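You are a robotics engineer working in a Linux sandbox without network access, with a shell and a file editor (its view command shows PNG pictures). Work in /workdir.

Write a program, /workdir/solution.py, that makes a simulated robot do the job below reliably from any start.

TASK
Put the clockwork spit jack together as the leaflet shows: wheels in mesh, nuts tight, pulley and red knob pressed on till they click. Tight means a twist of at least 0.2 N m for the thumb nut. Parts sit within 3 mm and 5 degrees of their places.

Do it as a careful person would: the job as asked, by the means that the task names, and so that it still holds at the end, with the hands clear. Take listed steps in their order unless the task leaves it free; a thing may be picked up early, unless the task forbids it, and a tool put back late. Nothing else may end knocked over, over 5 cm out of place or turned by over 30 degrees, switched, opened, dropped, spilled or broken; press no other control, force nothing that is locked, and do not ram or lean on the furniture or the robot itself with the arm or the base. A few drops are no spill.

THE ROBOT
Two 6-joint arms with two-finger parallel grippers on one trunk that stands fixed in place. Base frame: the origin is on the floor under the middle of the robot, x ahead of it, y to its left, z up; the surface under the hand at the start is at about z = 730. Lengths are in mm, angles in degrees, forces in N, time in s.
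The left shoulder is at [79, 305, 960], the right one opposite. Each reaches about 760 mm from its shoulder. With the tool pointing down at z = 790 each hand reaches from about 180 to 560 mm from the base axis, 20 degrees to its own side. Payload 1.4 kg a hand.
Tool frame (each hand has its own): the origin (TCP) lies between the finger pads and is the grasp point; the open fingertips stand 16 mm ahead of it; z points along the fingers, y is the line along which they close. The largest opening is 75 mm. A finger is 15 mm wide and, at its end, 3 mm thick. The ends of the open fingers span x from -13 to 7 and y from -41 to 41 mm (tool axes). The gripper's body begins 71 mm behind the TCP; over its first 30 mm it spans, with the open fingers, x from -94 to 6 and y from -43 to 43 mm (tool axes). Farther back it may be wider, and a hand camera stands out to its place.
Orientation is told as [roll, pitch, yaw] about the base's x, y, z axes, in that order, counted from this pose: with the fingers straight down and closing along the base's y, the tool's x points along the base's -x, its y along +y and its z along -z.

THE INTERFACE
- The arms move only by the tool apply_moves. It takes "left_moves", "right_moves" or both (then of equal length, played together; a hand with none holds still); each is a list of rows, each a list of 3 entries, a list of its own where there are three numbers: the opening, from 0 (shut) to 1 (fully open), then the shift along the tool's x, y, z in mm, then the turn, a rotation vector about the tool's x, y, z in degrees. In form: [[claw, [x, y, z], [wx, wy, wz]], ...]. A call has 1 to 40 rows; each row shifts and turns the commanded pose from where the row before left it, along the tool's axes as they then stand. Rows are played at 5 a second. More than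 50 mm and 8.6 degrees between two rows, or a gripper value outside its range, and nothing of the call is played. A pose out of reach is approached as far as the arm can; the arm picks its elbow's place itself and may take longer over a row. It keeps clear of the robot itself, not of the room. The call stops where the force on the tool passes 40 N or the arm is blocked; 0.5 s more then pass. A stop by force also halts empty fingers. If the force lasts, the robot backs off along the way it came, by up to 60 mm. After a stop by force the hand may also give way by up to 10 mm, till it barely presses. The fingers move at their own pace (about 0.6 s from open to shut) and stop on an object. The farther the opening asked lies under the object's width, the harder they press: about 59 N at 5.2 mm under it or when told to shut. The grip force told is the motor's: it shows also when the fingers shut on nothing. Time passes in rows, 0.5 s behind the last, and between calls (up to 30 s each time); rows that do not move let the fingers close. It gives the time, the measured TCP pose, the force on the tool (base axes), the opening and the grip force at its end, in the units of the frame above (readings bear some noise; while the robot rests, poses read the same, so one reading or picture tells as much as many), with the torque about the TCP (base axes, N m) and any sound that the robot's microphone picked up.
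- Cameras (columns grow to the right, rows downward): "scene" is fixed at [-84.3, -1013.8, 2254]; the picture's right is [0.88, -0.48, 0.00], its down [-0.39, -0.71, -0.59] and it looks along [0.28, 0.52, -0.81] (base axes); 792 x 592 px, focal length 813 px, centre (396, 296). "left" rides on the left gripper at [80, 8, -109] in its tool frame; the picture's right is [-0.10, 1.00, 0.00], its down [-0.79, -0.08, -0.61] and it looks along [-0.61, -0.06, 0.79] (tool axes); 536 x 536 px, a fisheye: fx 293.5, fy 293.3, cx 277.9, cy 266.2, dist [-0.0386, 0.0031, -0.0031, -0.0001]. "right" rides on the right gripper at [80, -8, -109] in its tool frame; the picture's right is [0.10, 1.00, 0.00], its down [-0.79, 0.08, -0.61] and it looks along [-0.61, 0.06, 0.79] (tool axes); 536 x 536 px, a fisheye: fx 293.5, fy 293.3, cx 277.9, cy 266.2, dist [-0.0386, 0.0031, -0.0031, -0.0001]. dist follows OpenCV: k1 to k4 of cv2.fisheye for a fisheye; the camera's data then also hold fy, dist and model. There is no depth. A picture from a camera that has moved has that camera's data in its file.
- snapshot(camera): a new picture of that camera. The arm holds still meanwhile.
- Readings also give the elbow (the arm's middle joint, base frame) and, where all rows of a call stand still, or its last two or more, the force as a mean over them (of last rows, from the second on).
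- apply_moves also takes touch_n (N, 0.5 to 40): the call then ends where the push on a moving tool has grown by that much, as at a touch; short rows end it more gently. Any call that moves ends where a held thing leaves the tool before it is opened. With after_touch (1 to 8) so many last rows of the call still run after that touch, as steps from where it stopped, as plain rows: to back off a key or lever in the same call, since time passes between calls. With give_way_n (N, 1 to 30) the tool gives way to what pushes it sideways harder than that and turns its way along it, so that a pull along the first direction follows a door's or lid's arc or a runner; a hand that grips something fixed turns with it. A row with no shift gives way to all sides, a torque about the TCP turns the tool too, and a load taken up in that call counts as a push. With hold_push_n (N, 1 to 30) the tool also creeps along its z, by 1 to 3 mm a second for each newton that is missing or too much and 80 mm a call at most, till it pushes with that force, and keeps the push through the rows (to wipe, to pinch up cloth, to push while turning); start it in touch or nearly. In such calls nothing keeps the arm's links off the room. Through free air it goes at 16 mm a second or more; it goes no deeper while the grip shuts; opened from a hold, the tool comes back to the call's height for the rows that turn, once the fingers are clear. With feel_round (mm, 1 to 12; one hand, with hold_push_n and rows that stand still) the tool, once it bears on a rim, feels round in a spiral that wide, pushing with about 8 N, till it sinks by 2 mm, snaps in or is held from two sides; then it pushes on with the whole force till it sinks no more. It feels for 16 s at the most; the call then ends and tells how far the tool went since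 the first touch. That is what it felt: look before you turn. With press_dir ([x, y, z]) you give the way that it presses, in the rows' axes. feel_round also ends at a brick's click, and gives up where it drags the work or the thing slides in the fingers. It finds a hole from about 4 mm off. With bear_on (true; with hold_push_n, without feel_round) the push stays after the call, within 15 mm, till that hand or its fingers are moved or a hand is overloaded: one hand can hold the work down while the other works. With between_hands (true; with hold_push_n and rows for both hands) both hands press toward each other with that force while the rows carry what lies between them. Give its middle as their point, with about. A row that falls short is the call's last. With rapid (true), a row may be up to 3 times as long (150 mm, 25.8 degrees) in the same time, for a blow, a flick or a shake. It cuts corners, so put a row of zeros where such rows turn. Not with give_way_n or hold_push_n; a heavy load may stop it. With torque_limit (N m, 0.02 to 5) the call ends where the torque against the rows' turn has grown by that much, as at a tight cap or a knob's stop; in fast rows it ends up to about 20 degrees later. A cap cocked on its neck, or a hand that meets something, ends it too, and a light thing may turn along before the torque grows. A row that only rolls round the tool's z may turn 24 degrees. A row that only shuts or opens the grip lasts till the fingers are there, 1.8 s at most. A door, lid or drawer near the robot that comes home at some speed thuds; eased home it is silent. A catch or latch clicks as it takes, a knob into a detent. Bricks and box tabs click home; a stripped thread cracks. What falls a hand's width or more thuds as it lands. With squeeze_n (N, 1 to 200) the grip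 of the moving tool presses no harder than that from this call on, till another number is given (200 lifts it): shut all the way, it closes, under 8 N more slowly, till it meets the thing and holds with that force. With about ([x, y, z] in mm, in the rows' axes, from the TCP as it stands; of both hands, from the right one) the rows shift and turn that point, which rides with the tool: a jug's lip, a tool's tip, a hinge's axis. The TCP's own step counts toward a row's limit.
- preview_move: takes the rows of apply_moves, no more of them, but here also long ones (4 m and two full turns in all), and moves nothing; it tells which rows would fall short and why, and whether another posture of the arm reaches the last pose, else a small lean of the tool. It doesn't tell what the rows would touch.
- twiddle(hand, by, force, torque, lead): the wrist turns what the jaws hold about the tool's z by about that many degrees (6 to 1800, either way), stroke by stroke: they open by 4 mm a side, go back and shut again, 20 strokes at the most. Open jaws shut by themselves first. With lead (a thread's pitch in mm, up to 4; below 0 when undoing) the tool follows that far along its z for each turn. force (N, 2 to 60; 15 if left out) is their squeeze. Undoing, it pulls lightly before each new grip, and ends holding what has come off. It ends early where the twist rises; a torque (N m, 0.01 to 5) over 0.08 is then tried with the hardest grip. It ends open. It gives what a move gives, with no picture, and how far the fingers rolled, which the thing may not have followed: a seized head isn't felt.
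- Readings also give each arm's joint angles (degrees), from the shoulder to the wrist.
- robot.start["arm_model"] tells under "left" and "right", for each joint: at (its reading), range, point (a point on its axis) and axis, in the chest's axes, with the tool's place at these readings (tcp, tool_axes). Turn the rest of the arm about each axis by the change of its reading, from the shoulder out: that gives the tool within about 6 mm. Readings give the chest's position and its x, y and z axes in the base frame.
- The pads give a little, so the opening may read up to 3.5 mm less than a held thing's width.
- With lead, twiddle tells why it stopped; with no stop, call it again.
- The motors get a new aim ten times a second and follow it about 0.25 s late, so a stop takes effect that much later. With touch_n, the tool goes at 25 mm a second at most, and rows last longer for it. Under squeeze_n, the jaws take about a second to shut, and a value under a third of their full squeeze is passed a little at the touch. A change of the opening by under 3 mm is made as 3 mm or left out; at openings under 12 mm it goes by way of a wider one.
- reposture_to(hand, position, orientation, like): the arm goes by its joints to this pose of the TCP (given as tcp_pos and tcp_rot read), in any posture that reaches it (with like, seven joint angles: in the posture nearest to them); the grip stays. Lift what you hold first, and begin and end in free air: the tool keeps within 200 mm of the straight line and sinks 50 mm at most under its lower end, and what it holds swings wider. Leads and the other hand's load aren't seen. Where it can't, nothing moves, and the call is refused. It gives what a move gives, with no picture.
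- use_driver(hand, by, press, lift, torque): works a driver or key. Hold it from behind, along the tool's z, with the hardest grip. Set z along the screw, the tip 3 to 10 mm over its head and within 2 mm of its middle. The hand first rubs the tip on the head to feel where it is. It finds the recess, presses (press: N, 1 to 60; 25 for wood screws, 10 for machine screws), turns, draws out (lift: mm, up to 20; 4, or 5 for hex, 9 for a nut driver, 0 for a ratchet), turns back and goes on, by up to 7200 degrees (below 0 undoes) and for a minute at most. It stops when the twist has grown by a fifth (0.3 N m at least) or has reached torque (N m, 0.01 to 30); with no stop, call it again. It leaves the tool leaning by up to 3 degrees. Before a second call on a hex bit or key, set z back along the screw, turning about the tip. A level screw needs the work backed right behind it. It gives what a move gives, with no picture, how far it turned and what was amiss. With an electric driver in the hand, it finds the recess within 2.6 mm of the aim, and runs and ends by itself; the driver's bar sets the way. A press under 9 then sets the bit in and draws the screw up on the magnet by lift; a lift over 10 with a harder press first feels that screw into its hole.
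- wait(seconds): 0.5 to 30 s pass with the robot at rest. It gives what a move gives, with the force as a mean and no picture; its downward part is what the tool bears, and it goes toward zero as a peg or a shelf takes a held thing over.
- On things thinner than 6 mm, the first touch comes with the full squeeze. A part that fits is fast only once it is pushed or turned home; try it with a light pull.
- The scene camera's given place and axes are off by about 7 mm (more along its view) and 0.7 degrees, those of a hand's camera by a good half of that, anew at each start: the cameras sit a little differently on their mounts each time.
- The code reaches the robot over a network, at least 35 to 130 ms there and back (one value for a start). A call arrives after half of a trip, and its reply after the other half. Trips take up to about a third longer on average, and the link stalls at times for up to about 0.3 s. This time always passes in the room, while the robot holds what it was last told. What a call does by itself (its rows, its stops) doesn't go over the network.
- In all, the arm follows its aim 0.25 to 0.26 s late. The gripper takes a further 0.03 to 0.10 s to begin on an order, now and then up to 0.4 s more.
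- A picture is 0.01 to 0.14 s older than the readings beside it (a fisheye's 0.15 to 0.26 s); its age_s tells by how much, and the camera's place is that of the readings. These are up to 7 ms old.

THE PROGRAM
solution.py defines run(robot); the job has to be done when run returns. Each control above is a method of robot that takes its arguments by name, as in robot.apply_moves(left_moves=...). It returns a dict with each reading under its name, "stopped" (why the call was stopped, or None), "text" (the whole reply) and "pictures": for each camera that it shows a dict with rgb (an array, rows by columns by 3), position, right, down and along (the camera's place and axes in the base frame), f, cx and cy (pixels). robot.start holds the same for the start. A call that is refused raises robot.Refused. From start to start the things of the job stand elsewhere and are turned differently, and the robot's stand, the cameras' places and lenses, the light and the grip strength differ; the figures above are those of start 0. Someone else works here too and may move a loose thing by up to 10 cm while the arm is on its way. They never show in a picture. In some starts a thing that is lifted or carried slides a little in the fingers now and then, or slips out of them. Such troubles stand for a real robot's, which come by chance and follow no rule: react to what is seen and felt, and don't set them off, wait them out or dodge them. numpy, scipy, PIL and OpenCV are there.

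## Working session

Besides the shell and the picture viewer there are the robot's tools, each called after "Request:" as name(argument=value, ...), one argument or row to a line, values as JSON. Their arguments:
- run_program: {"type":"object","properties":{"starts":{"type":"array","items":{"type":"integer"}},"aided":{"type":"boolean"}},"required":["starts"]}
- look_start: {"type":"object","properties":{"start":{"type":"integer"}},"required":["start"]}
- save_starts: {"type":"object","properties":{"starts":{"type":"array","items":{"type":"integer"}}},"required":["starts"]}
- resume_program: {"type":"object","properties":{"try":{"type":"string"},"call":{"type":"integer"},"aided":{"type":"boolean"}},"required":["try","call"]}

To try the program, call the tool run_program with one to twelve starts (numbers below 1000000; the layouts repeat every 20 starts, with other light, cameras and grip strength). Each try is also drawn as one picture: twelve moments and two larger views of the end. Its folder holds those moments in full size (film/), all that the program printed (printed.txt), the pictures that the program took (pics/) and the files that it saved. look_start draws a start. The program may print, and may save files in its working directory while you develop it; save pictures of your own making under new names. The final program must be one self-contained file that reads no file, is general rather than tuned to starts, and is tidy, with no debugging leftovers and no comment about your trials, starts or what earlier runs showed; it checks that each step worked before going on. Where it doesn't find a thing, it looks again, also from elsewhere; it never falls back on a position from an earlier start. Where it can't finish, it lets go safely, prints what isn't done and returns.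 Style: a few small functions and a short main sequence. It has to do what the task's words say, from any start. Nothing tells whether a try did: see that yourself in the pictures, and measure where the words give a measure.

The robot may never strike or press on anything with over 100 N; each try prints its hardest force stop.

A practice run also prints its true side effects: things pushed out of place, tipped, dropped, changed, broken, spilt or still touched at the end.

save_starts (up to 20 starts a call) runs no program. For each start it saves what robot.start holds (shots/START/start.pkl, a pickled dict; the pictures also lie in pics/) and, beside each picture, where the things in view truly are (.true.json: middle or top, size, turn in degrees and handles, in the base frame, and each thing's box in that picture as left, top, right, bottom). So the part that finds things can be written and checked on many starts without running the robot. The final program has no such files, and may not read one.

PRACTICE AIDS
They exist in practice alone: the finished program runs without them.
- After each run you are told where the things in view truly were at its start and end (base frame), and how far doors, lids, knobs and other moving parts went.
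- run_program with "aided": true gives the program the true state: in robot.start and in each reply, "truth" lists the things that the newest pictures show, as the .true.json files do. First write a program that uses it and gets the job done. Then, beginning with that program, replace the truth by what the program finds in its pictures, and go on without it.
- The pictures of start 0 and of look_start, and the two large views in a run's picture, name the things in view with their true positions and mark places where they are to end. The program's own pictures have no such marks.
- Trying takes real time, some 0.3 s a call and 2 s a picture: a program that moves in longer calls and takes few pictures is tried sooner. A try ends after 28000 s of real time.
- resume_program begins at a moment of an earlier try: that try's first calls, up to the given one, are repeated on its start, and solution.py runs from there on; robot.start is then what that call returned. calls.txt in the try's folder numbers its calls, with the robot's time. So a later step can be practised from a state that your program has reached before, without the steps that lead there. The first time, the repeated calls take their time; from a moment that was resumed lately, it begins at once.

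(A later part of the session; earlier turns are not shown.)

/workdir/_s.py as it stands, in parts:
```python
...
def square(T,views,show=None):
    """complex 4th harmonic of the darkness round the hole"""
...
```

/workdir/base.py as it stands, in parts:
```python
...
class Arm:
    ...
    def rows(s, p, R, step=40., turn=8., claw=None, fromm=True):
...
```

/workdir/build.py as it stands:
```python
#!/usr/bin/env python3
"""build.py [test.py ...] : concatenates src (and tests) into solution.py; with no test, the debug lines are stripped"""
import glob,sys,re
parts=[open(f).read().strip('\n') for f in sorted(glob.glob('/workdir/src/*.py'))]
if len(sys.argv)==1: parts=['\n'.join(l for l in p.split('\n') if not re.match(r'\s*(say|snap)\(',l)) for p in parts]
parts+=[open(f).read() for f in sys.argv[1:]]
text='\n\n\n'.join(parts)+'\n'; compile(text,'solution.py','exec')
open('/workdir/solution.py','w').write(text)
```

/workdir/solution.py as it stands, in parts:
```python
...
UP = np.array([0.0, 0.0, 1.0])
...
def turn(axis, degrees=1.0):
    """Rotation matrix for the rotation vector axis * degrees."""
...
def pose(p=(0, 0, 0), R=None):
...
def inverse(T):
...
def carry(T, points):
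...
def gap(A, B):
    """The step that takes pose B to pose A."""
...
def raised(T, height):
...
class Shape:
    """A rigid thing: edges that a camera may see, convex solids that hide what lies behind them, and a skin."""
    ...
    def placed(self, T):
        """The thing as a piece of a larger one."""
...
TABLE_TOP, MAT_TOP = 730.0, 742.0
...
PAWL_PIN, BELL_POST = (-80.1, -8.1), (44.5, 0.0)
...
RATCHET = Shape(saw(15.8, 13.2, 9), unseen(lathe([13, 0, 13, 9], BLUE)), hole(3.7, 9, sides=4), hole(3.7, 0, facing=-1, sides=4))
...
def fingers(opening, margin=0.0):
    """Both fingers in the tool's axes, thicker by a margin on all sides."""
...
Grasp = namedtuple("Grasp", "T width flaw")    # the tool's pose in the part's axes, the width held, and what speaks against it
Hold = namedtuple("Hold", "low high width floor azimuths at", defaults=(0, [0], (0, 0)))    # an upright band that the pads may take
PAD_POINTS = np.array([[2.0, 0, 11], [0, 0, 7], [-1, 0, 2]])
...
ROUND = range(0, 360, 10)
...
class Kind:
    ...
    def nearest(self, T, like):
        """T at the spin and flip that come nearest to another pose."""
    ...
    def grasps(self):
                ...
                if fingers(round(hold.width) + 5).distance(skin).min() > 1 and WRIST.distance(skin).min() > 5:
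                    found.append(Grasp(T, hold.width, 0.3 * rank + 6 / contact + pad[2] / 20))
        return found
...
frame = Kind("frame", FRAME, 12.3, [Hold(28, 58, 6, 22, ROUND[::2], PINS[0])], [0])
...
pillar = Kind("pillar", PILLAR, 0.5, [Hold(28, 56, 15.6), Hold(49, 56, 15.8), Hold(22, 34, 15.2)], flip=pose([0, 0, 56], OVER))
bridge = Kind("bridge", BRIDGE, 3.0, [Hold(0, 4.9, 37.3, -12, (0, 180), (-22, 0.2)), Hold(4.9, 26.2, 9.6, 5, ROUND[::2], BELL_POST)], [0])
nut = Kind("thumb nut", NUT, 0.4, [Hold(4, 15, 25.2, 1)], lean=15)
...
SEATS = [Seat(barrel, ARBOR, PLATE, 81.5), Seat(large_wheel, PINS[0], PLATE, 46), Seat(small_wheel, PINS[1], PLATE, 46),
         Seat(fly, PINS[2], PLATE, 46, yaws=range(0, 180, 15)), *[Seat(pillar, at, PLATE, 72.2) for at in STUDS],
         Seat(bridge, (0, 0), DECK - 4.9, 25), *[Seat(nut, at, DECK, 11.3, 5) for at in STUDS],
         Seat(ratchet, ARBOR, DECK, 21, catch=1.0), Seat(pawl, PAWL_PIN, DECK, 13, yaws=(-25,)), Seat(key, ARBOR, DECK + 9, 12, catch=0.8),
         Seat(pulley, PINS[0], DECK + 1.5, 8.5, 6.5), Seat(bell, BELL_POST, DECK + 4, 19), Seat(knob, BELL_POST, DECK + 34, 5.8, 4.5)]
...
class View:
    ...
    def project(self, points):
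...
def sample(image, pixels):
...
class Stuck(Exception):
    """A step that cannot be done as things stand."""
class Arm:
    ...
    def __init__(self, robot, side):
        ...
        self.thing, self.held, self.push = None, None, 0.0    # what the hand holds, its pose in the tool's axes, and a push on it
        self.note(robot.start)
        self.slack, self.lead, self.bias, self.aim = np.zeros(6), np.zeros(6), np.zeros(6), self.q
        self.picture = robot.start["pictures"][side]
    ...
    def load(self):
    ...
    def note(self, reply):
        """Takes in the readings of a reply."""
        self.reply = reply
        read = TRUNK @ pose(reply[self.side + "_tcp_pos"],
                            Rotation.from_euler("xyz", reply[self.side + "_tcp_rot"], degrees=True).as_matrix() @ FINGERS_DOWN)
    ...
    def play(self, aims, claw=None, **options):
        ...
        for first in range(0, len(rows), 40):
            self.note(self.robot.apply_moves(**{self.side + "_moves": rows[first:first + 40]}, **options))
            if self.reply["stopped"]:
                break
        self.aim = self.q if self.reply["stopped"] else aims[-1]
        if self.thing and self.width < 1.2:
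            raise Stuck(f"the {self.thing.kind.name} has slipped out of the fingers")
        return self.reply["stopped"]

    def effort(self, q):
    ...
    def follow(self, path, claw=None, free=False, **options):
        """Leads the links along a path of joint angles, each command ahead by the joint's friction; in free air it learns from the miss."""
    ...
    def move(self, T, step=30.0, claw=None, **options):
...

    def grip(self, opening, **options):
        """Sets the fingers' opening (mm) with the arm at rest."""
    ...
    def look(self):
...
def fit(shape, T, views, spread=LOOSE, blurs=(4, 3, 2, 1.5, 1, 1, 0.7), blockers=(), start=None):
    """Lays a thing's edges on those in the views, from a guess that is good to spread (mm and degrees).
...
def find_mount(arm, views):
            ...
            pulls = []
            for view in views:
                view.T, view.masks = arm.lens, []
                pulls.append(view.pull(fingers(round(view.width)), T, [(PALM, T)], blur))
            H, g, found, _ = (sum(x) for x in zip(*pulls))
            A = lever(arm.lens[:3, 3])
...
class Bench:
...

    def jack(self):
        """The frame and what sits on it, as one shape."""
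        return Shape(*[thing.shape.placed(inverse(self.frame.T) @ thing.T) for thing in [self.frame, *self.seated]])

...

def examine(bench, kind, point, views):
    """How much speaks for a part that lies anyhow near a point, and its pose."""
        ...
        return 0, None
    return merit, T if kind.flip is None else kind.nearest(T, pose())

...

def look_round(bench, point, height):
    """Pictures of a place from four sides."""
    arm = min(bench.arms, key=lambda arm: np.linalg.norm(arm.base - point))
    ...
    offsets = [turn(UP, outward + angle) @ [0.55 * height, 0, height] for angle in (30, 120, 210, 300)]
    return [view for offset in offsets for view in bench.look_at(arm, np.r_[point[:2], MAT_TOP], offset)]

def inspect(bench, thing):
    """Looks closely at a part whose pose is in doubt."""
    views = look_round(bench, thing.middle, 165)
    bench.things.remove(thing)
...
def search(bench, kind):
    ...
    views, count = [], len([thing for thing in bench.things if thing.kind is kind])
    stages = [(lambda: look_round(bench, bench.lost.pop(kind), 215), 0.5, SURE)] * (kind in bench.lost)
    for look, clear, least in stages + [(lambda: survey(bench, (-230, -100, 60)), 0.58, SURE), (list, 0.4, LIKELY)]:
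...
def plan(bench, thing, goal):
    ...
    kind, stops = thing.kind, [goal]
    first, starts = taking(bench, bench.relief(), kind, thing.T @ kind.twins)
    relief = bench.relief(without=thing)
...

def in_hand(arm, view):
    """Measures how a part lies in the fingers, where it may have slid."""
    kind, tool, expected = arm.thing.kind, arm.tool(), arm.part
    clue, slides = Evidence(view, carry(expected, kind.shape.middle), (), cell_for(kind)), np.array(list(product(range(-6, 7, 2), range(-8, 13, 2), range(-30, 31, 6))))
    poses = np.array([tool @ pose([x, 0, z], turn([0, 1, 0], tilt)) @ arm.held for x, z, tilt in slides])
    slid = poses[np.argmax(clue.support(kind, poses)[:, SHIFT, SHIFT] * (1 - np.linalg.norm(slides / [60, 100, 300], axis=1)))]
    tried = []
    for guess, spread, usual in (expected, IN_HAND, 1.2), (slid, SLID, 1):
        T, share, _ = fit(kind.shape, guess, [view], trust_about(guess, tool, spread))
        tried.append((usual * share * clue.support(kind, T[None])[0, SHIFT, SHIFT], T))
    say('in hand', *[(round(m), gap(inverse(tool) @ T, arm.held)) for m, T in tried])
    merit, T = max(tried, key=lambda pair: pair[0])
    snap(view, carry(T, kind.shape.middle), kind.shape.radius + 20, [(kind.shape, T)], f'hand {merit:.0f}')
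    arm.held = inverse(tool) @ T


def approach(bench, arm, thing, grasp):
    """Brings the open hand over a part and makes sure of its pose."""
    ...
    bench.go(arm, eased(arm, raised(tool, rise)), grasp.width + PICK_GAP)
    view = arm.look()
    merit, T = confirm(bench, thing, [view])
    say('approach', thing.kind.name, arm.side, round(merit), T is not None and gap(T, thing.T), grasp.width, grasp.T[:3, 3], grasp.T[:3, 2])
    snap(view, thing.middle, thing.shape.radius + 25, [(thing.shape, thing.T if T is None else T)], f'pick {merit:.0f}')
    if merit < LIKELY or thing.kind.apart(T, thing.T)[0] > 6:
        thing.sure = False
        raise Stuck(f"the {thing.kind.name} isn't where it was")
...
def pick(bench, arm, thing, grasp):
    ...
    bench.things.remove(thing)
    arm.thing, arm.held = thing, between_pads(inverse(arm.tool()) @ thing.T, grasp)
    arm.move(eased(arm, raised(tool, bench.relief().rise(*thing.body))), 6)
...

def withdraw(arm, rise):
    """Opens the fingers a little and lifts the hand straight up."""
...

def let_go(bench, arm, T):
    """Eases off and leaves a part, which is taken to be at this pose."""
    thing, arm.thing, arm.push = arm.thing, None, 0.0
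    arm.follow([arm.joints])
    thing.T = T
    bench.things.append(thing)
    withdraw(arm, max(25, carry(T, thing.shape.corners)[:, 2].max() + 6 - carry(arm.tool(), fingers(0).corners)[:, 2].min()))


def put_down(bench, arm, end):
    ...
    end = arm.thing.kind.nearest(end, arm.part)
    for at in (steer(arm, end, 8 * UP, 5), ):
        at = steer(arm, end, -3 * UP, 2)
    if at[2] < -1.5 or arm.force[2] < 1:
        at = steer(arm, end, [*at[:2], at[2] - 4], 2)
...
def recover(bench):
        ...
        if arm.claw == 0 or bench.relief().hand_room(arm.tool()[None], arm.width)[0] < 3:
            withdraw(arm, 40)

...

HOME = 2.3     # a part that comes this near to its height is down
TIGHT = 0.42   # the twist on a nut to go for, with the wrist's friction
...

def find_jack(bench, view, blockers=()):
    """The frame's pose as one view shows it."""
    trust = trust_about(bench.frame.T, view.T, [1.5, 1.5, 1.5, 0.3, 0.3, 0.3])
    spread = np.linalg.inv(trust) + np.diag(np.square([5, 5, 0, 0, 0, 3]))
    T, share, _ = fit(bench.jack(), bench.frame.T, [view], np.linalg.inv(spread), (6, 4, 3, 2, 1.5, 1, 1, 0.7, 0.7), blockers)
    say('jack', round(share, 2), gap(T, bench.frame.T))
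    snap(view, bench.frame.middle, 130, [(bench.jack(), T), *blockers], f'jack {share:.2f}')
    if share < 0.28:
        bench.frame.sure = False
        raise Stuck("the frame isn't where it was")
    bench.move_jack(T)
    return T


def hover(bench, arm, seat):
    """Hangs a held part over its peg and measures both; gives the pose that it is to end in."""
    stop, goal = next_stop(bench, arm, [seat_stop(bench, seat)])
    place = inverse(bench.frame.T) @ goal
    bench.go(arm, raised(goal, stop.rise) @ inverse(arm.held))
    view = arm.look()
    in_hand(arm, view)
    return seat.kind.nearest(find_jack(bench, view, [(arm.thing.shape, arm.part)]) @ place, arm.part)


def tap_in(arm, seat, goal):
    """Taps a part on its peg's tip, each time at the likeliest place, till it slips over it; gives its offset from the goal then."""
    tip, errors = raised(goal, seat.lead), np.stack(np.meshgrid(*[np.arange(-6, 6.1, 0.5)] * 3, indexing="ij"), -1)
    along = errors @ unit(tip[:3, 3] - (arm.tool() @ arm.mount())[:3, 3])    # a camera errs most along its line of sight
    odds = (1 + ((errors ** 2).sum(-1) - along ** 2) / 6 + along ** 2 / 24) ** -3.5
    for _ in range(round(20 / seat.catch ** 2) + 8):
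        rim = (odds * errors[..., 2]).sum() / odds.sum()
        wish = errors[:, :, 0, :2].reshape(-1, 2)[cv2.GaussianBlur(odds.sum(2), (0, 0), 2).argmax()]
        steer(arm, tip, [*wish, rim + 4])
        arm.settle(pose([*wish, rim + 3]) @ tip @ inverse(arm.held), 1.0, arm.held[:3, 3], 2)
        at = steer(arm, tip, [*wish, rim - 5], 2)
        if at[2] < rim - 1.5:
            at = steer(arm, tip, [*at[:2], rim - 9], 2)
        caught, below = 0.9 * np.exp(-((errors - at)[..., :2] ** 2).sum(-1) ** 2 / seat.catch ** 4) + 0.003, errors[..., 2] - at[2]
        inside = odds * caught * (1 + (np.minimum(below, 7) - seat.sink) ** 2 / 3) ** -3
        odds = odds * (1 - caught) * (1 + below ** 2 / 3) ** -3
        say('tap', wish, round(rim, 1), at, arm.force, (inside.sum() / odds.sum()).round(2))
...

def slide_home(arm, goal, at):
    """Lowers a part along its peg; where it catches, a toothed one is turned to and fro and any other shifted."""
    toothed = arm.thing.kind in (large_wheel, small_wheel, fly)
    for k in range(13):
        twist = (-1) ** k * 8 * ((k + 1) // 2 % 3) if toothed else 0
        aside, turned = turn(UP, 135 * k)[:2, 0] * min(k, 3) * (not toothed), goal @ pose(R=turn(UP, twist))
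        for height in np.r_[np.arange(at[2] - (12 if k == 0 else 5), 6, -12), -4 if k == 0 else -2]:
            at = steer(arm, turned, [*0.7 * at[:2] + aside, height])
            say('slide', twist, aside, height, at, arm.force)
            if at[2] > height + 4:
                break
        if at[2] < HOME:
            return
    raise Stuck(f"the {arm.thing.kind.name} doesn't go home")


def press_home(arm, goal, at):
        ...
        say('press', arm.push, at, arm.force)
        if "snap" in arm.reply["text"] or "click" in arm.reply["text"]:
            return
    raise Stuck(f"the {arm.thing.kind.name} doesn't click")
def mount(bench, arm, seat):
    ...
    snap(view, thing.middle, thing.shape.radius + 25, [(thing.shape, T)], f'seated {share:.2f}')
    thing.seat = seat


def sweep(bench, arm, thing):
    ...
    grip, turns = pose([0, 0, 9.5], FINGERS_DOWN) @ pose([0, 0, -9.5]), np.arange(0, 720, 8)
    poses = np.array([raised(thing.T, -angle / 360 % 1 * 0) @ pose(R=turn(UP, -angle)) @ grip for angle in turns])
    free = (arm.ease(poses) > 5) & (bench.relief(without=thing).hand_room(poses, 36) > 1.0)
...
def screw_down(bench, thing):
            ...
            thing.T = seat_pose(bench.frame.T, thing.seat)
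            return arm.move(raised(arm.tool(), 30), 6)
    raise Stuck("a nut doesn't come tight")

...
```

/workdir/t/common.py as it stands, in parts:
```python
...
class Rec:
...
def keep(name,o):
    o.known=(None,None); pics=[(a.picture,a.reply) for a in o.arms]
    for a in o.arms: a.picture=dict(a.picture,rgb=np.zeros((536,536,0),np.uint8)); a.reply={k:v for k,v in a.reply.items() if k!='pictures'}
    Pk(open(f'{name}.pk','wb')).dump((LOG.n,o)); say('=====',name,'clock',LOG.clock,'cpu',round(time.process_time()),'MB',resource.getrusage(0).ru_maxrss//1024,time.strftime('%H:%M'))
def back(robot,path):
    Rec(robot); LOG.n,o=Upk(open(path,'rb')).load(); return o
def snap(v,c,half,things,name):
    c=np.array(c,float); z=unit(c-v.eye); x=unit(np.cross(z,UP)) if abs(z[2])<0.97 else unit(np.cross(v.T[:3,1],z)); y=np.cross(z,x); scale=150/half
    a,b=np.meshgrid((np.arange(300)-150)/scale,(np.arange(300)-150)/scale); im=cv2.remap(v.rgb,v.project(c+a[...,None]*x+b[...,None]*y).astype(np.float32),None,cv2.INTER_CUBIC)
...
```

View /workdir/v/m.png

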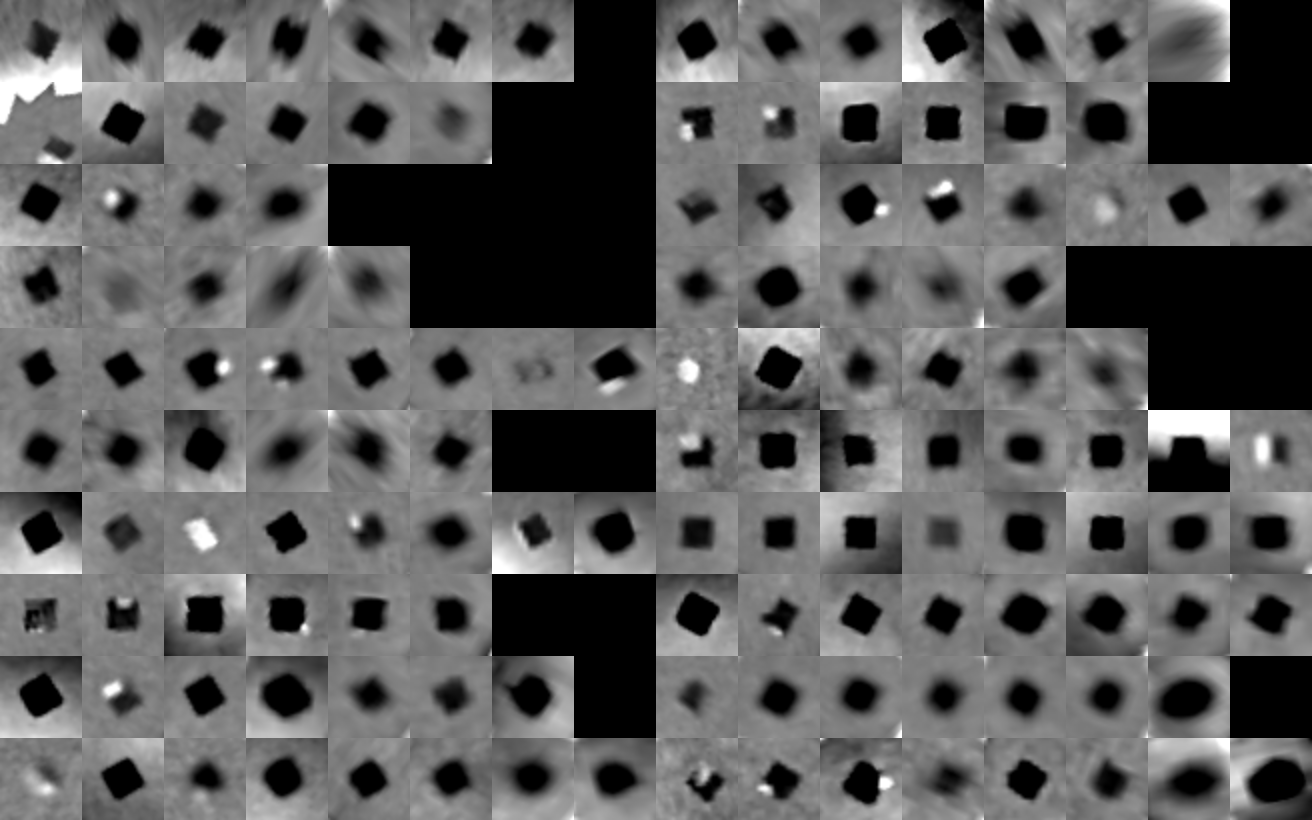

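```bash
cd /workdir; cat > ed.py <<'E'
import glob
def sub(old,new,count=1):
    hits=[f for f in sorted(glob.glob('/workdir/src/*.py')) if old in open(f).read()]
    assert len(hits)==1 and (count!=1 or open(hits[0]).read().count(old)==1),(len(hits),old)
    s=open(hits[0]).read(); open(hits[0],'w').write(s.replace(old,new))
def fn(name,new):
    """replaces a top-level function (or a method, given with its indent) by new text"""
    import re
    ind=name[:len(name)-len(name.lstrip())]; name=name.strip()
    pat=re.compile(rf'^{ind}def {name}\(.*?(?=^\s{{0,{len(ind)}}}[^\s]|\Z)' if 0 else rf'^{ind}def {name}\([^\n]*\n(?:{ind}    [^\n]*\n|\n(?={ind}    ))*',re.M)
    hits=[f for f in sorted(glob.glob('/workdir/src/*.py')) if pat.search(open(f).read())]
    assert len(hits)==1,(name,hits)
    s=open(hits[0]).read(); assert len(pat.findall(s))==1,name
    open(hits[0],'w').write(pat.sub(lambda m:(new.strip('\n')+'\n') if new else '',s))
E
cat > _e.py <<'E'
from ed import *
sub('''def examine(bench, kind, point, views):''','''def squared(T, views):
    """The ratchet's pose, turned by whole teeth till its square hole lies as the views show it."""
    flat, corners = np.add.outer(np.arange(-8, 8.1, 0.4), 1j * np.arange(-8, 8.1, 0.4)), 0
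    for view in views:
        seen = fit(RATCHET, T, [view], np.array([1.5, 1.5, 1, 0.5, 0.5, 1]), (2, 1.5, 1, 0.7))[0]
        face = np.dstack([flat.real, flat.imag, np.full(flat.shape, 9.0 * (carry(inverse(T), view.eye)[2] > 4.5))])
        grey = sample(view.rgb, view.project(carry(seen, face))).mean(2)
        hollow = np.abs(grey - np.median(grey[np.abs(flat) > 5.5])) * (np.abs(flat) < 6)
        hollow = np.minimum(hollow, np.median(hollow[np.abs(flat) < 3]))
        offset = flat - np.average(flat, weights=hollow ** 2 + 1e-9)
        corners -= (hollow * np.exp(4j * np.angle(offset) - (np.abs(offset) - 3.7) ** 2 / 1.6)).sum()
    return T @ pose(R=turn(UP, 30 * round(np.angle(corners, deg=True) / 120)))


def examine(bench, kind, point, views):''')
sub("    return merit, T if kind.flip is None else kind.nearest(T, pose())","    return merit, squared(T, views) if kind is ratchet else kind.nearest(T, pose()) if kind is pillar else T")
# arm
sub("        self.reply = reply\n","        self.clicked |= \"snap\" in reply[\"text\"] or \"click\" in reply[\"text\"]\n")
sub("        self.note(robot.start)\n","        self.clicked = False\n        self.note(robot.start)\n")
sub('''            self.note(self.robot.apply_moves(**{self.side + "_moves": rows[first:first + 40]}, **options))
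            if self.reply["stopped"]:
                break
        self.aim = self.q if self.reply["stopped"] else aims[-1]
''','''            reply = self.robot.apply_moves(**{self.side + "_moves": rows[first:first + 40]}, **options)
            self.note(reply)
            if reply["stopped"]:
                break
        self.aim = self.q if reply["stopped"] else aims[-1]
''')
sub('        return self.reply["stopped"]\n','        return reply["stopped"]\n')
sub('''    def grip(self, opening, **options):''','''    def relax(self):
        """Stops pushing on whatever the hand touches."""
        self.push, self.lead = 0.0, np.zeros(6)
        self.follow([self.joints])

    def grip(self, opening, **options):''')
# kinds
sub('Hold = namedtuple("Hold", "low high width floor azimuths at", defaults=(0, [0], (0, 0)))    # an upright band that the pads may take',
    'Hold = namedtuple("Hold", "low high width floor azimuths at flaw", defaults=(0, [0], (0, 0), 0))    # an upright band that the pads may take')
sub("0.3 * rank + 6 / contact","hold.flaw + 0.3 * rank + 6 / contact")
sub("Hold(4.9, 26.2, 9.6, 5, ROUND[::2], BELL_POST)","Hold(4.9, 26.2, 9.6, 5, ROUND[::2], BELL_POST, 3)")
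# handle
fn('in_hand','''
def in_hand(arm, view):
    """Measures how a part lies in the fingers, where it may have slid."""
    kind, tool, expected = arm.thing.kind, arm.tool(), arm.part
    clue = Evidence(view, carry(expected, kind.shape.middle), (), cell_for(kind))
    slides = np.array(list(product(range(-6, 7, 2), range(-8, 13, 2), range(-18, 19, 6))))
    poses = np.array([tool @ pose([x, 0, z], turn([0, 1, 0], tilt)) @ arm.held for x, z, tilt in slides])
    slid = poses[np.argmax(clue.support(kind, poses)[:, SHIFT, SHIFT] * (1 - np.linalg.norm(slides / [60, 100, 150], axis=1)))]
    tried = []
    for guess, spread, usual in (expected, IN_HAND, 1.35), (slid, SLID, 1):
        T, share, _ = fit(kind.shape, guess, [view], trust_about(guess, tool, spread))
        tried.append((usual * (share * clue.support(kind, T[None])[0, SHIFT, SHIFT] + 15), T))
    say('in hand', *[(round(m / u - 15), gap(inverse(tool) @ T, arm.held)) for (m, T), u in zip(tried, (1.35, 1))], 'SLID' * int(tried[1][0] > tried[0][0]))
    T = max(tried, key=lambda pair: pair[0])[1]
    snap(view, carry(T, kind.shape.middle), kind.shape.radius + 20, [(kind.shape, T)], 'hand')
    arm.held = inverse(tool) @ T
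''')
fn('withdraw','''
def withdraw(bench, arm, rise):
    """Opens the fingers as far as leaves them most room, and lifts the hand straight up."""
    openings = np.minimum(arm.width + np.array([16, 12, 2 + DROP_GAP]), 75)
    arm.grip(max(openings, key=lambda opening: bench.relief().hand_room(arm.tool()[None], opening)[0]))
    arm.move(eased(arm, raised(arm.tool(), rise)), 6)
''')
fn('let_go','''
def let_go(bench, arm, T):
    """Eases off and leaves a part, which is taken to be at this pose."""
    thing, arm.thing = arm.thing, None
    arm.relax()
    thing.T = T
    bench.things.append(thing)
    withdraw(bench, arm, max(25, carry(T, thing.shape.corners)[:, 2].max() + 6 - carry(arm.tool(), fingers(0).corners)[:, 2].min()))
''')
sub("            withdraw(arm, 40)","            withdraw(bench, arm, 40)")
sub('''    for at in (steer(arm, end, 8 * UP, 5), ):
        at = steer(arm, end, -3 * UP, 2)
''','''    steer(arm, end, 8 * UP, 5)
    at = steer(arm, end, -3 * UP, 2)
''')
sub("arm.thing, arm.held = thing, between_pads(inverse(arm.tool()) @ thing.T, grasp)","arm.thing, arm.held, arm.clicked = thing, between_pads(inverse(arm.tool()) @ thing.T, grasp), False")
# look
sub('''def look_round(bench, point, height):
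    """Pictures of a place from four sides."""''','''def look_round(bench, point, height):
    """Pictures of a point from four sides."""''')
sub("bench.look_at(arm, np.r_[point[:2], MAT_TOP], offset)","bench.look_at(arm, point, offset)")
sub("views = look_round(bench, thing.middle, 165)","views = look_round(bench, thing.middle, 160)")
sub("look_round(bench, bench.lost.pop(kind), 215)","look_round(bench, np.r_[bench.lost.pop(kind)[:2], MAT_TOP], 215)")
# seat
sub("HOME = 2.3     #","HOME = 2.7     #")
fn('find_jack','''
def find_jack(bench, view, blockers=()):
    """The frame's pose as one view shows it. The jack is moved there, and the view placed to match."""
    trust = trust_about(bench.frame.T, view.T, [1.5, 1.5, 1.5, 0.3, 0.3, 0.3])
    spread = np.linalg.inv(trust) + np.diag(np.square([5, 5, 0, 0, 0, 3]))
    T, share, _ = fit(bench.jack(), bench.frame.T, [view], np.linalg.inv(spread), (6, 4, 3, 2, 1.5, 1, 1, 0.7, 0.7), blockers)
    say('jack', round(share, 2), gap(T, bench.frame.T))
    snap(view, bench.frame.middle, 130, [(bench.jack(), T), *blockers], f'jack {share:.2f}')
    if share < 0.28:
        bench.frame.sure = False
        raise Stuck("the frame isn't where it was")
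    bench.move_jack(T)
    view.T = bench.frame.T @ inverse(T) @ view.T
    return T


def height_over(bench, thing, views):
    """How much higher a part on the jack sits than it should, the share of its edges that the views show there, and its pose."""
    bodies, spread = bench.bodies_near(thing.middle, thing), np.array([0.7, 0.7, 1.5, 0.7, 0.7, 3])
    fits = [fit(thing.shape, raised(thing.T, height), views, spread, (2, 1.5, 1, 0.7), bodies) for height in range(0, 13, 3)]
    T, share, _ = max(fits, key=lambda found: found[1] - (found[0] - thing.T)[2, 3] / 300)
    say('height', thing.kind.name, len(views), [(round(f[1], 2), (f[0] - thing.T)[2, 3].round(1)) for f in fits], gap(T, thing.T))
    snap(views[0], thing.middle, thing.shape.radius + 25, [(thing.shape, T)], f'seated {share:.2f}')
    return carry(T - thing.T, thing.shape.corners)[:, 2].max(), share, T


def views_of_jack(bench, point):
    views = look_round(bench, point, 170)
    for view in views:
        find_jack(bench, view)
    return views


def check_seat(bench, thing, views):
    """Makes sure that a part sits where it is taken to, looking again where the views leave doubt."""
    height, share, T = height_over(bench, thing, views)
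    if height > HOME - 0.5 or share < 0.3:
        height, share, T = height_over(bench, thing, views_of_jack(bench, thing.middle))
    if share < 0.2:
        bench.things.remove(thing)
        bench.lost[thing.kind] = thing.middle
        raise Stuck(f"the {thing.kind.name} isn't on its peg")
    if height > HOME:
        thing.T, thing.sure, thing.seat = T, True, thing.seat if thing.kind is nut else None
        raise Stuck(f"the {thing.kind.name} sits too high")
''')
fn('slide_home','''
def slide_home(arm, goal, at):
    """Lowers a part along its peg; where it catches, a toothed one is turned to and fro and any other shifted."""
    toothed = arm.thing.kind in (large_wheel, small_wheel, fly)
    for k in range(13):
        twist = (-1) ** k * 8 * ((k + 1) // 2 % 3) if toothed else 0
        aside, turned = turn(UP, 135 * k)[:2, 0] * min(2 * k, 4) * (not toothed), goal @ pose(R=turn(UP, twist))
        for height in np.r_[np.arange(at[2] - (12 if k == 0 else 5), 6, -12), -4 if k == 0 else -2]:
            at = steer(arm, turned, [*0.7 * at[:2] + aside, height])
            say('slide', twist, aside, round(height), at, gap(arm.part, goal)[3:], arm.force)
            if at[2] > height + 4:
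                break
        if at[2] < HOME and (k > 2 or arm.thing.kind is not bridge):
            return
    raise Stuck(f"the {arm.thing.kind.name} doesn't go home")
''')
sub('''        if "snap" in arm.reply["text"] or "click" in arm.reply["text"]:
''','''        if arm.clicked:
''')
sub('''    view = arm.look()
    T, share, _ = fit(thing.shape, thing.T, [view], np.array([2, 2, 2, 0.5, 0.5, 4]), blockers=bench.bodies_near(thing.middle, thing))
    say('seated', seat.kind.name, round(share, 2), gap(T, thing.T))
    snap(view, thing.middle, thing.shape.radius + 25, [(thing.shape, T)], f'seated {share:.2f}')
    thing.seat = seat
''','''    thing.seat, view = seat, arm.look()
    glance(bench, thing, view)
''')
sub('''    thing.seat, view = seat, arm.look()
    glance(bench, thing, view)
''','''    thing.seat = seat
    check_seat(bench, thing, arm.look())
''')
sub('''def check_seat(bench, thing, views):
    """Makes sure that a part sits where it is taken to, looking again where the views leave doubt."""
    height, share, T = height_over(bench, thing, views)
    if height > HOME - 0.5 or share < 0.3:
        height, share, T = height_over(bench, thing, views_of_jack(bench, thing.middle))
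''','''def check_seat(bench, thing, view):
    """Makes sure that a part sits where it is taken to, looking again where the view leaves doubt."""
    height, share, T = height_over(bench, thing, [view])
    if height > HOME - 0.5 or share < 0.3:
        height, share, T = height_over(bench, thing, look_round(bench, thing.middle, 170))
''')
fn('views_of_jack','')
sub('''    bodies, spread = bench.bodies_near(thing.middle, thing), np.array([0.7, 0.7, 1.5, 0.7, 0.7, 3])
''','''    for view in views:
        find_jack(bench, view, thing)
    bodies, spread = bench.bodies_near(thing.middle, thing), np.array([0.7, 0.7, 1.5, 0.7, 0.7, 3])
''')
sub('''def find_jack(bench, view, blockers=()):
    """The frame's pose as one view shows it. The jack is moved there, and the view placed to match."""
''','''def find_jack(bench, view, without=None):
    """The frame's pose as one view shows it, with one part only in the way. The jack is moved there, and the view placed to match."""
    jack, blockers = bench.jack(without), [without.body] if without else []
''')
sub("T, share, _ = fit(bench.jack(), bench.frame.T, [view]","T, share, _ = fit(jack, bench.frame.T, [view]")
sub("[(bench.jack(), T), *blockers]","[(jack, T), *blockers]")
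sub('''    def jack(self):
        """The frame and what sits on it, as one shape."""
        return Shape(*[thing.shape.placed(inverse(self.frame.T) @ thing.T) for thing in [self.frame, *self.seated]])''',
'''    def jack(self, without=None):
        """The frame and what sits on it, as one shape."""
        return Shape(*[thing.shape.placed(inverse(self.frame.T) @ thing.T) for thing in [self.frame, *self.seated] if thing is not without])''')
sub('''    return seat.kind.nearest(find_jack(bench, view, [(arm.thing.shape, arm.part)]) @ place, arm.part)''','''    arm.thing.T = arm.part
    return seat.kind.nearest(find_jack(bench, view, arm.thing) @ place, arm.part)''')
sub("raised(thing.T, -angle / 360 % 1 * 0) @","thing.T @")
sub('''    arm.follow([arm.joints])
    arm.grip(35)''','''    arm.relax()
    arm.grip(35)''')
sub('''            return arm.move(raised(arm.tool(), 30), 6)''','''            arm.move(raised(arm.tool(), 30), 6)
            return check_seat(bench, thing, arm.look())''')
E
python3 _e.py; python3 - <<'E'
import re
for f in __import__('glob').glob('/workdir/src/*.py'):
    s=open(f).read(); t=re.sub(r'\n{4,}','\n\n\n',s)
    if t!=s: open(f,'w').write(t)
s=open('/workdir/t/common.py').read()
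s=s.replace("pics=[(a.picture,a.reply) for a in o.arms]","").replace("; a.reply={k:v for k,v in a.reply.items() if k!='pictures'}","").replace("o.known=(None,None); \n","o.known=(None,None)\n")
s=s.replace("LOG.n,o=Upk(open(path,'rb')).load(); return o","LOG.n,o=Upk(open(path,'rb')).load()\n    for a in o.arms: a.clicked=False\n    return o")
open('/workdir/t/common.py','w').write(s)
E
cat > t/br.py <<'E'
def run(robot):
    B=back(robot,'/workdir/runs/029_start13/s7.pk'); seat=SEATS[7]
    try:
        for k in range(6):
            try: fill(B,seat)
            except Stuck as e: say('TROUBLE',e); recover(B)
            say('TRUTH',[(t['centre'],t.get('tilt')) for t in LOG.truth if 'bridge' in t['name']])
            for t in B.things:
                if t.kind is bridge: t.seat=None; t.sure=True
    except Exception: say('CRASH',traceback.format_exc()); raise
E
python3 build.py t/common.py t/br.py; grep -n "reply" solution.py | head -20
```

```text
603:    def note(self, reply):
604:        """Takes in the readings of a reply."""
605:        self.clicked |= "snap" in reply["text"] or "click" in reply["text"]
606:        read = TRUNK @ pose(reply[self.side + "_tcp_pos"],
607:                            Rotation.from_euler("xyz", reply[self.side + "_tcp_rot"], degrees=True).as_matrix() @ FINGERS_DOWN)
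608:        rough = np.array(reply[self.side + "_joint angles"])[JOINTS]
611:        self.width = reply[self.side + "_gripper_width"]
612:        self.force, self.torque = (np.array(reply[self.side + name]) for name in ("_wrist_force", "_torque"))
629:            reply = self.robot.apply_moves(**{self.side + "_moves": rows[first:first + 40]}, **options)
630:            self.note(reply)
631:            if reply["stopped"]:
633:        self.aim = self.q if reply["stopped"] else aims[-1]
636:        return reply["stopped"]
```

Request:
resume_program(
  try="029_start13",
  call=288,
  aided=true,
)

```text
start 13: the program ran to its end; ended at 869 s after 152 calls; force stops 0; side effects: none; picture: runs/030_start13/film.png
truly, at the start (base frame, mm): jack frame middle [506.0, -23.0, 790.0], turned -90.0 degrees; spring barrel middle [489.0, 155.0, 769.0], turned -90.0 degrees; large wheel middle [469.0, 247.0, 777.0], turned -90.0 degrees; small wheel middle [584.0, 221.0, 769.0], turned 133.0 degrees; fan fly middle [416.0, 355.0, 769.0], turned 105.0 degrees; steel pillar middle [401.0, 202.0, 770.0], turned 177.0 degrees; steel pillar middle [460.0, 414.0, 770.0], turned 67.0 degrees; steel pillar middle [474.0, 335.0, 770.0], turned -135.0 degrees; brass bridge middle [534.0, -349.0, 776.0], turned -90.0 degrees; ratchet middle [557.0, 315.0, 746.0], turned -61.0 degrees; steel pawl middle [555.0, 374.0, 746.0], turned 53.0 degrees; winding key middle [426.0, -473.0, 751.0], turned -156.0 degrees; bronze bell middle [466.0, -193.0, 757.0], turned -90.0 degrees; thumb nut middle [359.0, -430.0, 740.0], turned -80.0 degrees; thumb nut middle [358.0, -108.0, 740.0], turned 75.0 degrees; thumb nut middle [383.0, 22.0, 749.0], turned -4.0 degrees
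truly, at the end (base frame, mm): jack frame middle [285.0, 42.0, 778.0], turned -90.0 degrees; spring barrel middle [285.0, 95.0, 771.0], turned -170.0 degrees; large wheel middle [295.0, 55.0, 779.0], turned -141.0 degrees; small wheel middle [279.0, 24.0, 770.0], turned 28.0 degrees; fan fly middle [290.0, -4.0, 771.0], turned 15.0 degrees; steel pillar middle [325.0, 131.0, 771.0], turned 141.0 degrees; steel pillar middle [246.0, 131.0, 771.0], turned 127.0 degrees; brass bridge middle [286.0, 41.0, 822.0], turned -90.0 degrees; ratchet middle [557.0, 315.0, 746.0], turned -61.0 degrees; steel pawl middle [555.0, 374.0, 746.0], turned 53.0 degrees; winding key middle [426.0, -473.0, 751.0], turned -156.0 degrees; bronze bell middle [466.0, -193.0, 757.0], turned -90.0 degrees; thumb nut middle [359.0, -430.0, 740.0], turned -80.0 degrees; thumb nut middle [358.0, -108.0, 740.0], turned 75.0 degrees; thumb nut middle [383.0, 22.0, 749.0], turned -4.0 degrees; boxwood pulley middle [393.0, -251.0, 748.0], turned 127.0 degrees
```

```bash
cd /workdir; cd runs/030_start13; grep -E "##|!!" log.txt | cut -c1-230 | head -120
```

```text
[288] ## plan bridge 0 cost 2.4 0.6 1
[292] ## approach bridge right 717 [ 1.1 -1.6  0.8  0.1  0.  -0.1] 37.3 [-22.1   0.2  13.6] [-0.2  0.  -1. ]
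[297] ## at [-0.2 -0.   0.1] [ 0.1  0.4 -0.9  0.4 -0.1  0. ]
[300] ## in hand (327, array([-0.2, -0. ,  0.6, -0.1, -0.2, -0.2])) (249, array([-1.7, -0.3,  4.2,  0.2, -1.4, -0.3])) 
[300] ## next True 0.5 0
[300] ## next True 0.5 0
[302] ## in hand (230, array([ 0.4,  0.1, -0.7, -0.3,  0.3,  0. ])) (138, array([-3.3, -0.5,  7.1, -0.4, -2.7, -0.3])) 
[302] ## jack 0.75 [-0.5 -0.6  0.4  0.1  0.1 -0.2]
[307] ## tap [0. 0.] -0.0 [ 0.9  0.1 -8.5] [ 0.4  1.2 -3.3] 541.97
[308] ## slide 0 [0. 0.] -4 [0.2 0.1 3.4] [0.1 0.2 0. ] [-0.8 -1.3  1.3]
[309] ## slide 0 [-1.4  1.4] -2 [ 0.  -0.3  3.1] [-0.1 -0.  -0.1] [ 1.9 -1.3  3.1]
[310] ## slide 0 [-0. -4.] -2 [ 0.3 -0.7  2.8] [ 0.7 -0.2  0.2] [ 2.   5.4 -2.6]
[311] ## slide 0 [2.8 2.8] -2 [ 1.  -0.5  3.2] [-0.6  0.4  0.1] [-2.9 -3.  -2.5]
[312] ## slide 0 [-4.  0.] -2 [-0.7 -0.6  1.6] [-0.1 -0.7  0.2] [ 0.3 -1.4 -3.1]
[312] ## end [-0.7 -0.6  1.6 -0.1 -0.7  0.2]
[316] ## jack 0.65 [-1.  -0.1  0.3 -0.1  0.2  0.2]
[316] ## height bridge 1 [(0.53, 1.2), (0.55, 1.7), (0.44, 3.5), (0.32, 5.0), (0.25, 6.5)] [-0.5 -0.8  1.7 -0.8  0.4 -0.2]
[326] ## jack 0.52 [ 0.6  0.2  2.2  0.1  0.  -0.1]
[326] ## jack 0.59 [-1.6  0.2  0.6 -0.2  0.2  0.2]
[326] ## jack 0.53 [ 2.3 -0.2  1.7 -0.1 -0.1 -0.1]
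[326] ## jack 0.61 [-2.5 -0.7  1.1  0.1  0.  -0.1]
[326] ## height bridge 4 [(0.36, 0.1), (0.34, 1.0), (0.34, 2.1), (0.31, 3.3), (0.19, 7.8)] [ 0.5  0.4  0.1 -0.1  0.2 -0.2]
[326] ## TRUTH [([285.0, 41.0, 822.0], 0)]
[326] ## plan bridge 0 cost 1.7 0.7 1
[328] ## approach bridge left 810 [ 2.1  0.7  1.   0.   0.  -0.1] 37.3 [-23.3   0.2   6.9] [ 0.2  0.  -1. ]
[330] ## at [ 0.3 -1.1  0.7] [-0.5 -0.4  0.3 -0.3  0.3 -0. ]
[333] ## in hand (348, array([-0.8, -0.2, -0.1,  0.1, -0.4,  0.2])) (349, array([-0.9, -0.2, -0.1, -0.1, -0.5,  0.2])) 
[333] ## next True 0.5 0
[333] ## next True 0.5 0
[335] ## in hand (288, array([ 0. , -0. ,  0. ,  0. ,  0.1,  0. ])) (293, array([-0.2,  0. ,  0.1, -0. , -0.2,  0.1])) 
[335] ## jack 0.6 [ 3.3  1.   2.7 -0.2 -0.   0.2]
[340] ## tap [0. 0.] 0.0 [ -1.7   0.3 -10.5] [ 1.  -0.3 -3.4] 3432.92
[341] ## slide 0 [0. 0.] -4 [-1.6 -0.6 -1.2] [ 0.   0.1 -0.2] [-0.2 -0.8  2.2]
[342] ## slide 0 [-1.4  1.4] -2 [-1.2 -0.7  0. ] [-0.3 -0.2 -0.1] [ 1.9 -0.9 -4.8]
[343] ## slide 0 [-0. -4.] -2 [-1.3 -1.4 -1.1] [ 0.4  0.1 -0.1] [-0.5  3.4 -3. ]
[344] ## slide 0 [2.8 2.8] -2 [-0.2 -0.2 -0.4] [-0.1  0.2 -0.3] [-0.7 -1.9 -2.7]
[344] ## end [-0.2 -0.2 -0.4 -0.1  0.2 -0.3]
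[348] ## jack 0.65 [-0.9 -0.2  2.1 -0.1 -0.1 -0.1]
[348] ## height bridge 1 [(0.51, 0.1), (0.5, 0.4), (0.48, 2.8), (0.35, 4.6), (0.21, 8.8)] [ 0.2  0.4  0.1  0.1  0.5 -0.1]
[348] ## TRUTH [([286.0, 42.0, 821.0], 0)]
[348] ## plan bridge 0 cost 1.7 0.7 1
[350] ## approach bridge left 715 [0.8 0.3 1.2 0.  0.  0.1] 37.3 [-23.3   0.2   6.9] [ 0.2  0.  -1. ]
[353] ## at [0.7 0.7 0.1] [-0.4 -0.4  0.1 -0.1  0.3 -0.2]
[356] ## in hand (349, array([-0.1, -0.2, -0.3,  0.4, -0.3,  0. ])) (323, array([-0.6,  0.1, -1.5, -0.1, -1.5, -0. ])) 
[356] ## next True 0.5 0
[356] ## next True 0.5 0
[358] ## in hand (344, array([ 0.1, -0. ,  0.2, -0.1,  0.1,  0. ])) (336, array([-0. , -0. ,  0.2, -0.1,  0. ,  0. ])) 
[358] ## jack 0.62 [ 1.3  0.1  3.  -0.2 -0.1  0.1]
[362] ## tap [0. 0.] 0.0 [  0.2  -1.7 -10.1] [-0.1 -0.1 -0.3] 3605.69
[363] ## slide 0 [0. 0.] -4 [ 0.1 -1.7 13.4] [ 0.   0.3 -0.1] [ 0.9  0.9 13.3]
[364] ## slide 0 [-1.4  1.4] 8 [-1.9 -0.3 10.4] [ 0.   0.3 -0.2] [ 0.9  0.1 -1.6]
[365] ## slide 0 [-1.4  1.4] -2 [-2.3 -0.8  3.7] [-0.  -0.1 -0.2] [1.  1.5 4.8]
[366] ## slide 0 [-0. -4.] -2 [-1.9 -1.3  3.9] [ 0.1 -0.  -0.1] [-1.3  6.   0.8]
[367] ## slide 0 [2.8 2.8] -2 [-0.7 -0.1 -1.4] [ 0.   0.6 -0.3] [-1.   0.  -0.5]
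[367] ## end [-0.7 -0.1 -1.4  0.   0.6 -0.3]
[371] ## jack 0.64 [-1.  -0.1  1.9  0.  -0.  -0.2]
[371] ## height bridge 1 [(0.51, 0.2), (0.51, 0.4), (0.47, 3.0), (0.38, 5.2), (0.26, 8.4)] [ 0.   0.5  0.2  0.1  0.1 -0. ]
[371] ## TRUTH [([286.0, 42.0, 821.0], 0)]
[371] ## plan bridge 0 cost 1.7 0.7 1
[373] ## approach bridge left 796 [-0.3 -0.2  1.6 -0.   0.1 -0. ] 37.3 [-23.3   0.2   6.9] [ 0.2  0.  -1. ]
[376] ## at [ 1.1 -0.4  0.5] [-0.5 -0.3  0.3 -0.   0.2 -0.3]
[379] ## in hand (376, array([ 0.2, -0.1, -0.4,  0.2, -0.6, -0. ])) (379, array([ 0.2, -0.1, -0.3,  0. , -0.7,  0. ])) 
[379] ## next True 0.5 0
[379] ## next True 0.5 0
[381] ## in hand (311, array([-0.1,  0.1,  0. , -0.1, -0.2,  0. ])) (317, array([-0.2,  0.1, -0.3, -0.1, -0.5,  0. ])) 
[381] ## jack 0.62 [ 0.3  0.2  2.3 -0.1 -0.   0.1]
[385] ## tap [0. 0.] 0.0 [-0.7 -1.4 -9.8] [-0.2  0.1 -3.5] 2818.9
[386] ## slide 0 [0. 0.] -4 [-0.7 -1.2  1.9] [0.2 0.1 0.1] [0.2 0.1 4.7]
[387] ## slide 0 [-1.4  1.4] -2 [-0.7 -1.2  2. ] [0.2 0.1 0. ] [ 0.5 -2.3  4.2]
[388] ## slide 0 [-0. -4.] -2 [-1.1 -2.   2. ] [0.2 0.2 0. ] [-1.4  5.3  1.9]
[389] ## slide 0 [2.8 2.8] -2 [ 0.2 -1.2 -0.2] [-0.8  0.7 -0.2] [-1.2  0.3 -0.5]
[389] ## end [ 0.2 -1.2 -0.2 -0.8  0.7 -0.2]
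[393] ## jack 0.66 [-0.5 -0.2  1.9 -0.  -0.  -0.1]
[393] ## height bridge 1 [(0.5, 0.2), (0.49, 0.6), (0.47, 2.4), (0.42, 4.3), (0.29, 7.1)] [ 0.1 -0.4  0.2  0.2  0.2 -0.1]
[393] ## TRUTH [([286.0, 41.0, 822.0], 0)]
[393] ## plan bridge 0 cost 1.7 0.7 1
[395] ## approach bridge left 821 [ 0.4 -0.2  1.5  0.   0.1  0. ] 37.3 [-23.3   0.2   6.9] [ 0.2  0.  -1. ]
[398] ## at [1.2 0.4 1.2] [-0.7 -0.5  0.4 -0.2  0.  -0.1]
[401] ## in hand (317, array([-0.3, -0.2,  0.2,  0.1, -0.3,  0.1])) (331, array([-3. , -0.5, -7.7,  0.4, -9.4,  0.4])) 
[401] ## next True 0.5 0
[401] ## next True 0.5 0
[403] ## in hand (347, array([-0.1,  0.1, -0.1, -0.3, -0.3, -0. ])) (357, array([-0.2,  0.1, -0.1, -0.3, -0.3,  0. ])) 
[403] ## jack 0.61 [ 0.9  0.3  2.2 -0.1 -0.   0.1]
[408] ## tap [0. 0.] -0.0 [ -1.   -0.1 -10.5] [-0.4  0.6 -2.9] 5797.63
[409] ## slide 0 [0. 0.] -4 [-0.3 -0.7 -0.6] [-0.3 -0.1 -0.2] [-0.3 -0.1  1.2]
[410] ## slide 0 [-1.4  1.4] -2 [-0.6 -0.8 -0.6] [-0.3 -0.  -0.1] [ 0.6 -0.4  2.6]
[411] ## slide 0 [-0. -4.] -2 [-1.1 -1.3 -0.2] [0.  0.2 0.2] [-1.8  3.7 -1.3]
[412] ## slide 0 [2.8 2.8] -2 [ 0.1 -0.3 -0.7] [-0.   0.1 -0.1] [-2.1 -2.1  3.5]
[412] ## end [ 0.1 -0.3 -0.7 -0.   0.1 -0.1]
[416] ## jack 0.65 [-0.7 -0.4  2.1 -0.  -0.1 -0. ]
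[416] ## height bridge 1 [(0.51, 0.1), (0.51, 0.4), (0.47, 2.7), (0.38, 4.3), (0.25, 8.4)] [ 0.2 -0.   0.1  0.2  0.2 -0.2]
[416] ## TRUTH [([286.0, 41.0, 822.0], 0)]
[416] ## plan bridge 0 cost 1.7 0.7 1
[418] ## approach bridge left 813 [-0.2 -0.7  1.5  0.   0.  -0.2] 37.3 [-23.3   0.2   6.9] [ 0.2  0.  -1. ]
[422] ## at [ 0.8 -0.6 -0.4] [-0.6 -0.5  0.4 -0.2  0.1 -0.3]
[425] ## in hand (375, array([ 0.3, -0.1,  0. ,  0.2, -0.4,  0.1])) (377, array([ 0.2, -0.1,  0.1,  0.1, -0.5,  0.1])) 
[425] ## next True 0.5 0
[425] ## next True 0.5 0
[427] ## in hand (326, array([ 0. , -0. , -0.1,  0.1,  0. , -0. ])) (332, array([ 0. ,  0. , -0.1,  0.1,  0. , -0. ])) 
[427] ## jack 0.64 [ 0.2 -0.   2.5 -0.1 -0.1 -0. ]
[432] ## tap [0. 0.] 0.0 [ 0.5  0.  -9.5] [ 0.5 -0.1 -3.1] 2490.39
[433] ## slide 0 [0. 0.] -4 [0.5 0.3 2.2] [ 0.2 -0.2 -0. ] [ 0.2 -0.3  5. ]
[434] ## slide 0 [-1.4  1.4] -2 [ 0.  -0.   2.1] [ 0.1 -0.1 -0.1] [ 0.2 -2.3  1.6]
[435] ## slide 0 [-0. -4.] -2 [ 0.2 -1.2 -0.2] [0.2 0.1 0.1] [-0.6  3.3 -0.7]
[436] ## slide 0 [2.8 2.8] -2 [ 0.2 -0.1 -0.6] [-0.   0.5 -0.1] [-2.3 -2.2  0.2]
[436] ## end [ 0.2 -0.1 -0.6 -0.   0.5 -0.1]
[440] ## jack 0.66 [-0.6  0.1  2.  -0.  -0.1  0. ]
[440] ## height bridge 1 [(0.53, 0.1), (0.53, 0.4), (0.5, 2.5), (0.38, 4.6), (0.25, 8.5)] [ 0.1  0.   0.1  0.1  0.2 -0.2]
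[440] ## TRUTH [([286.0, 41.0, 822.0], 0)]
```

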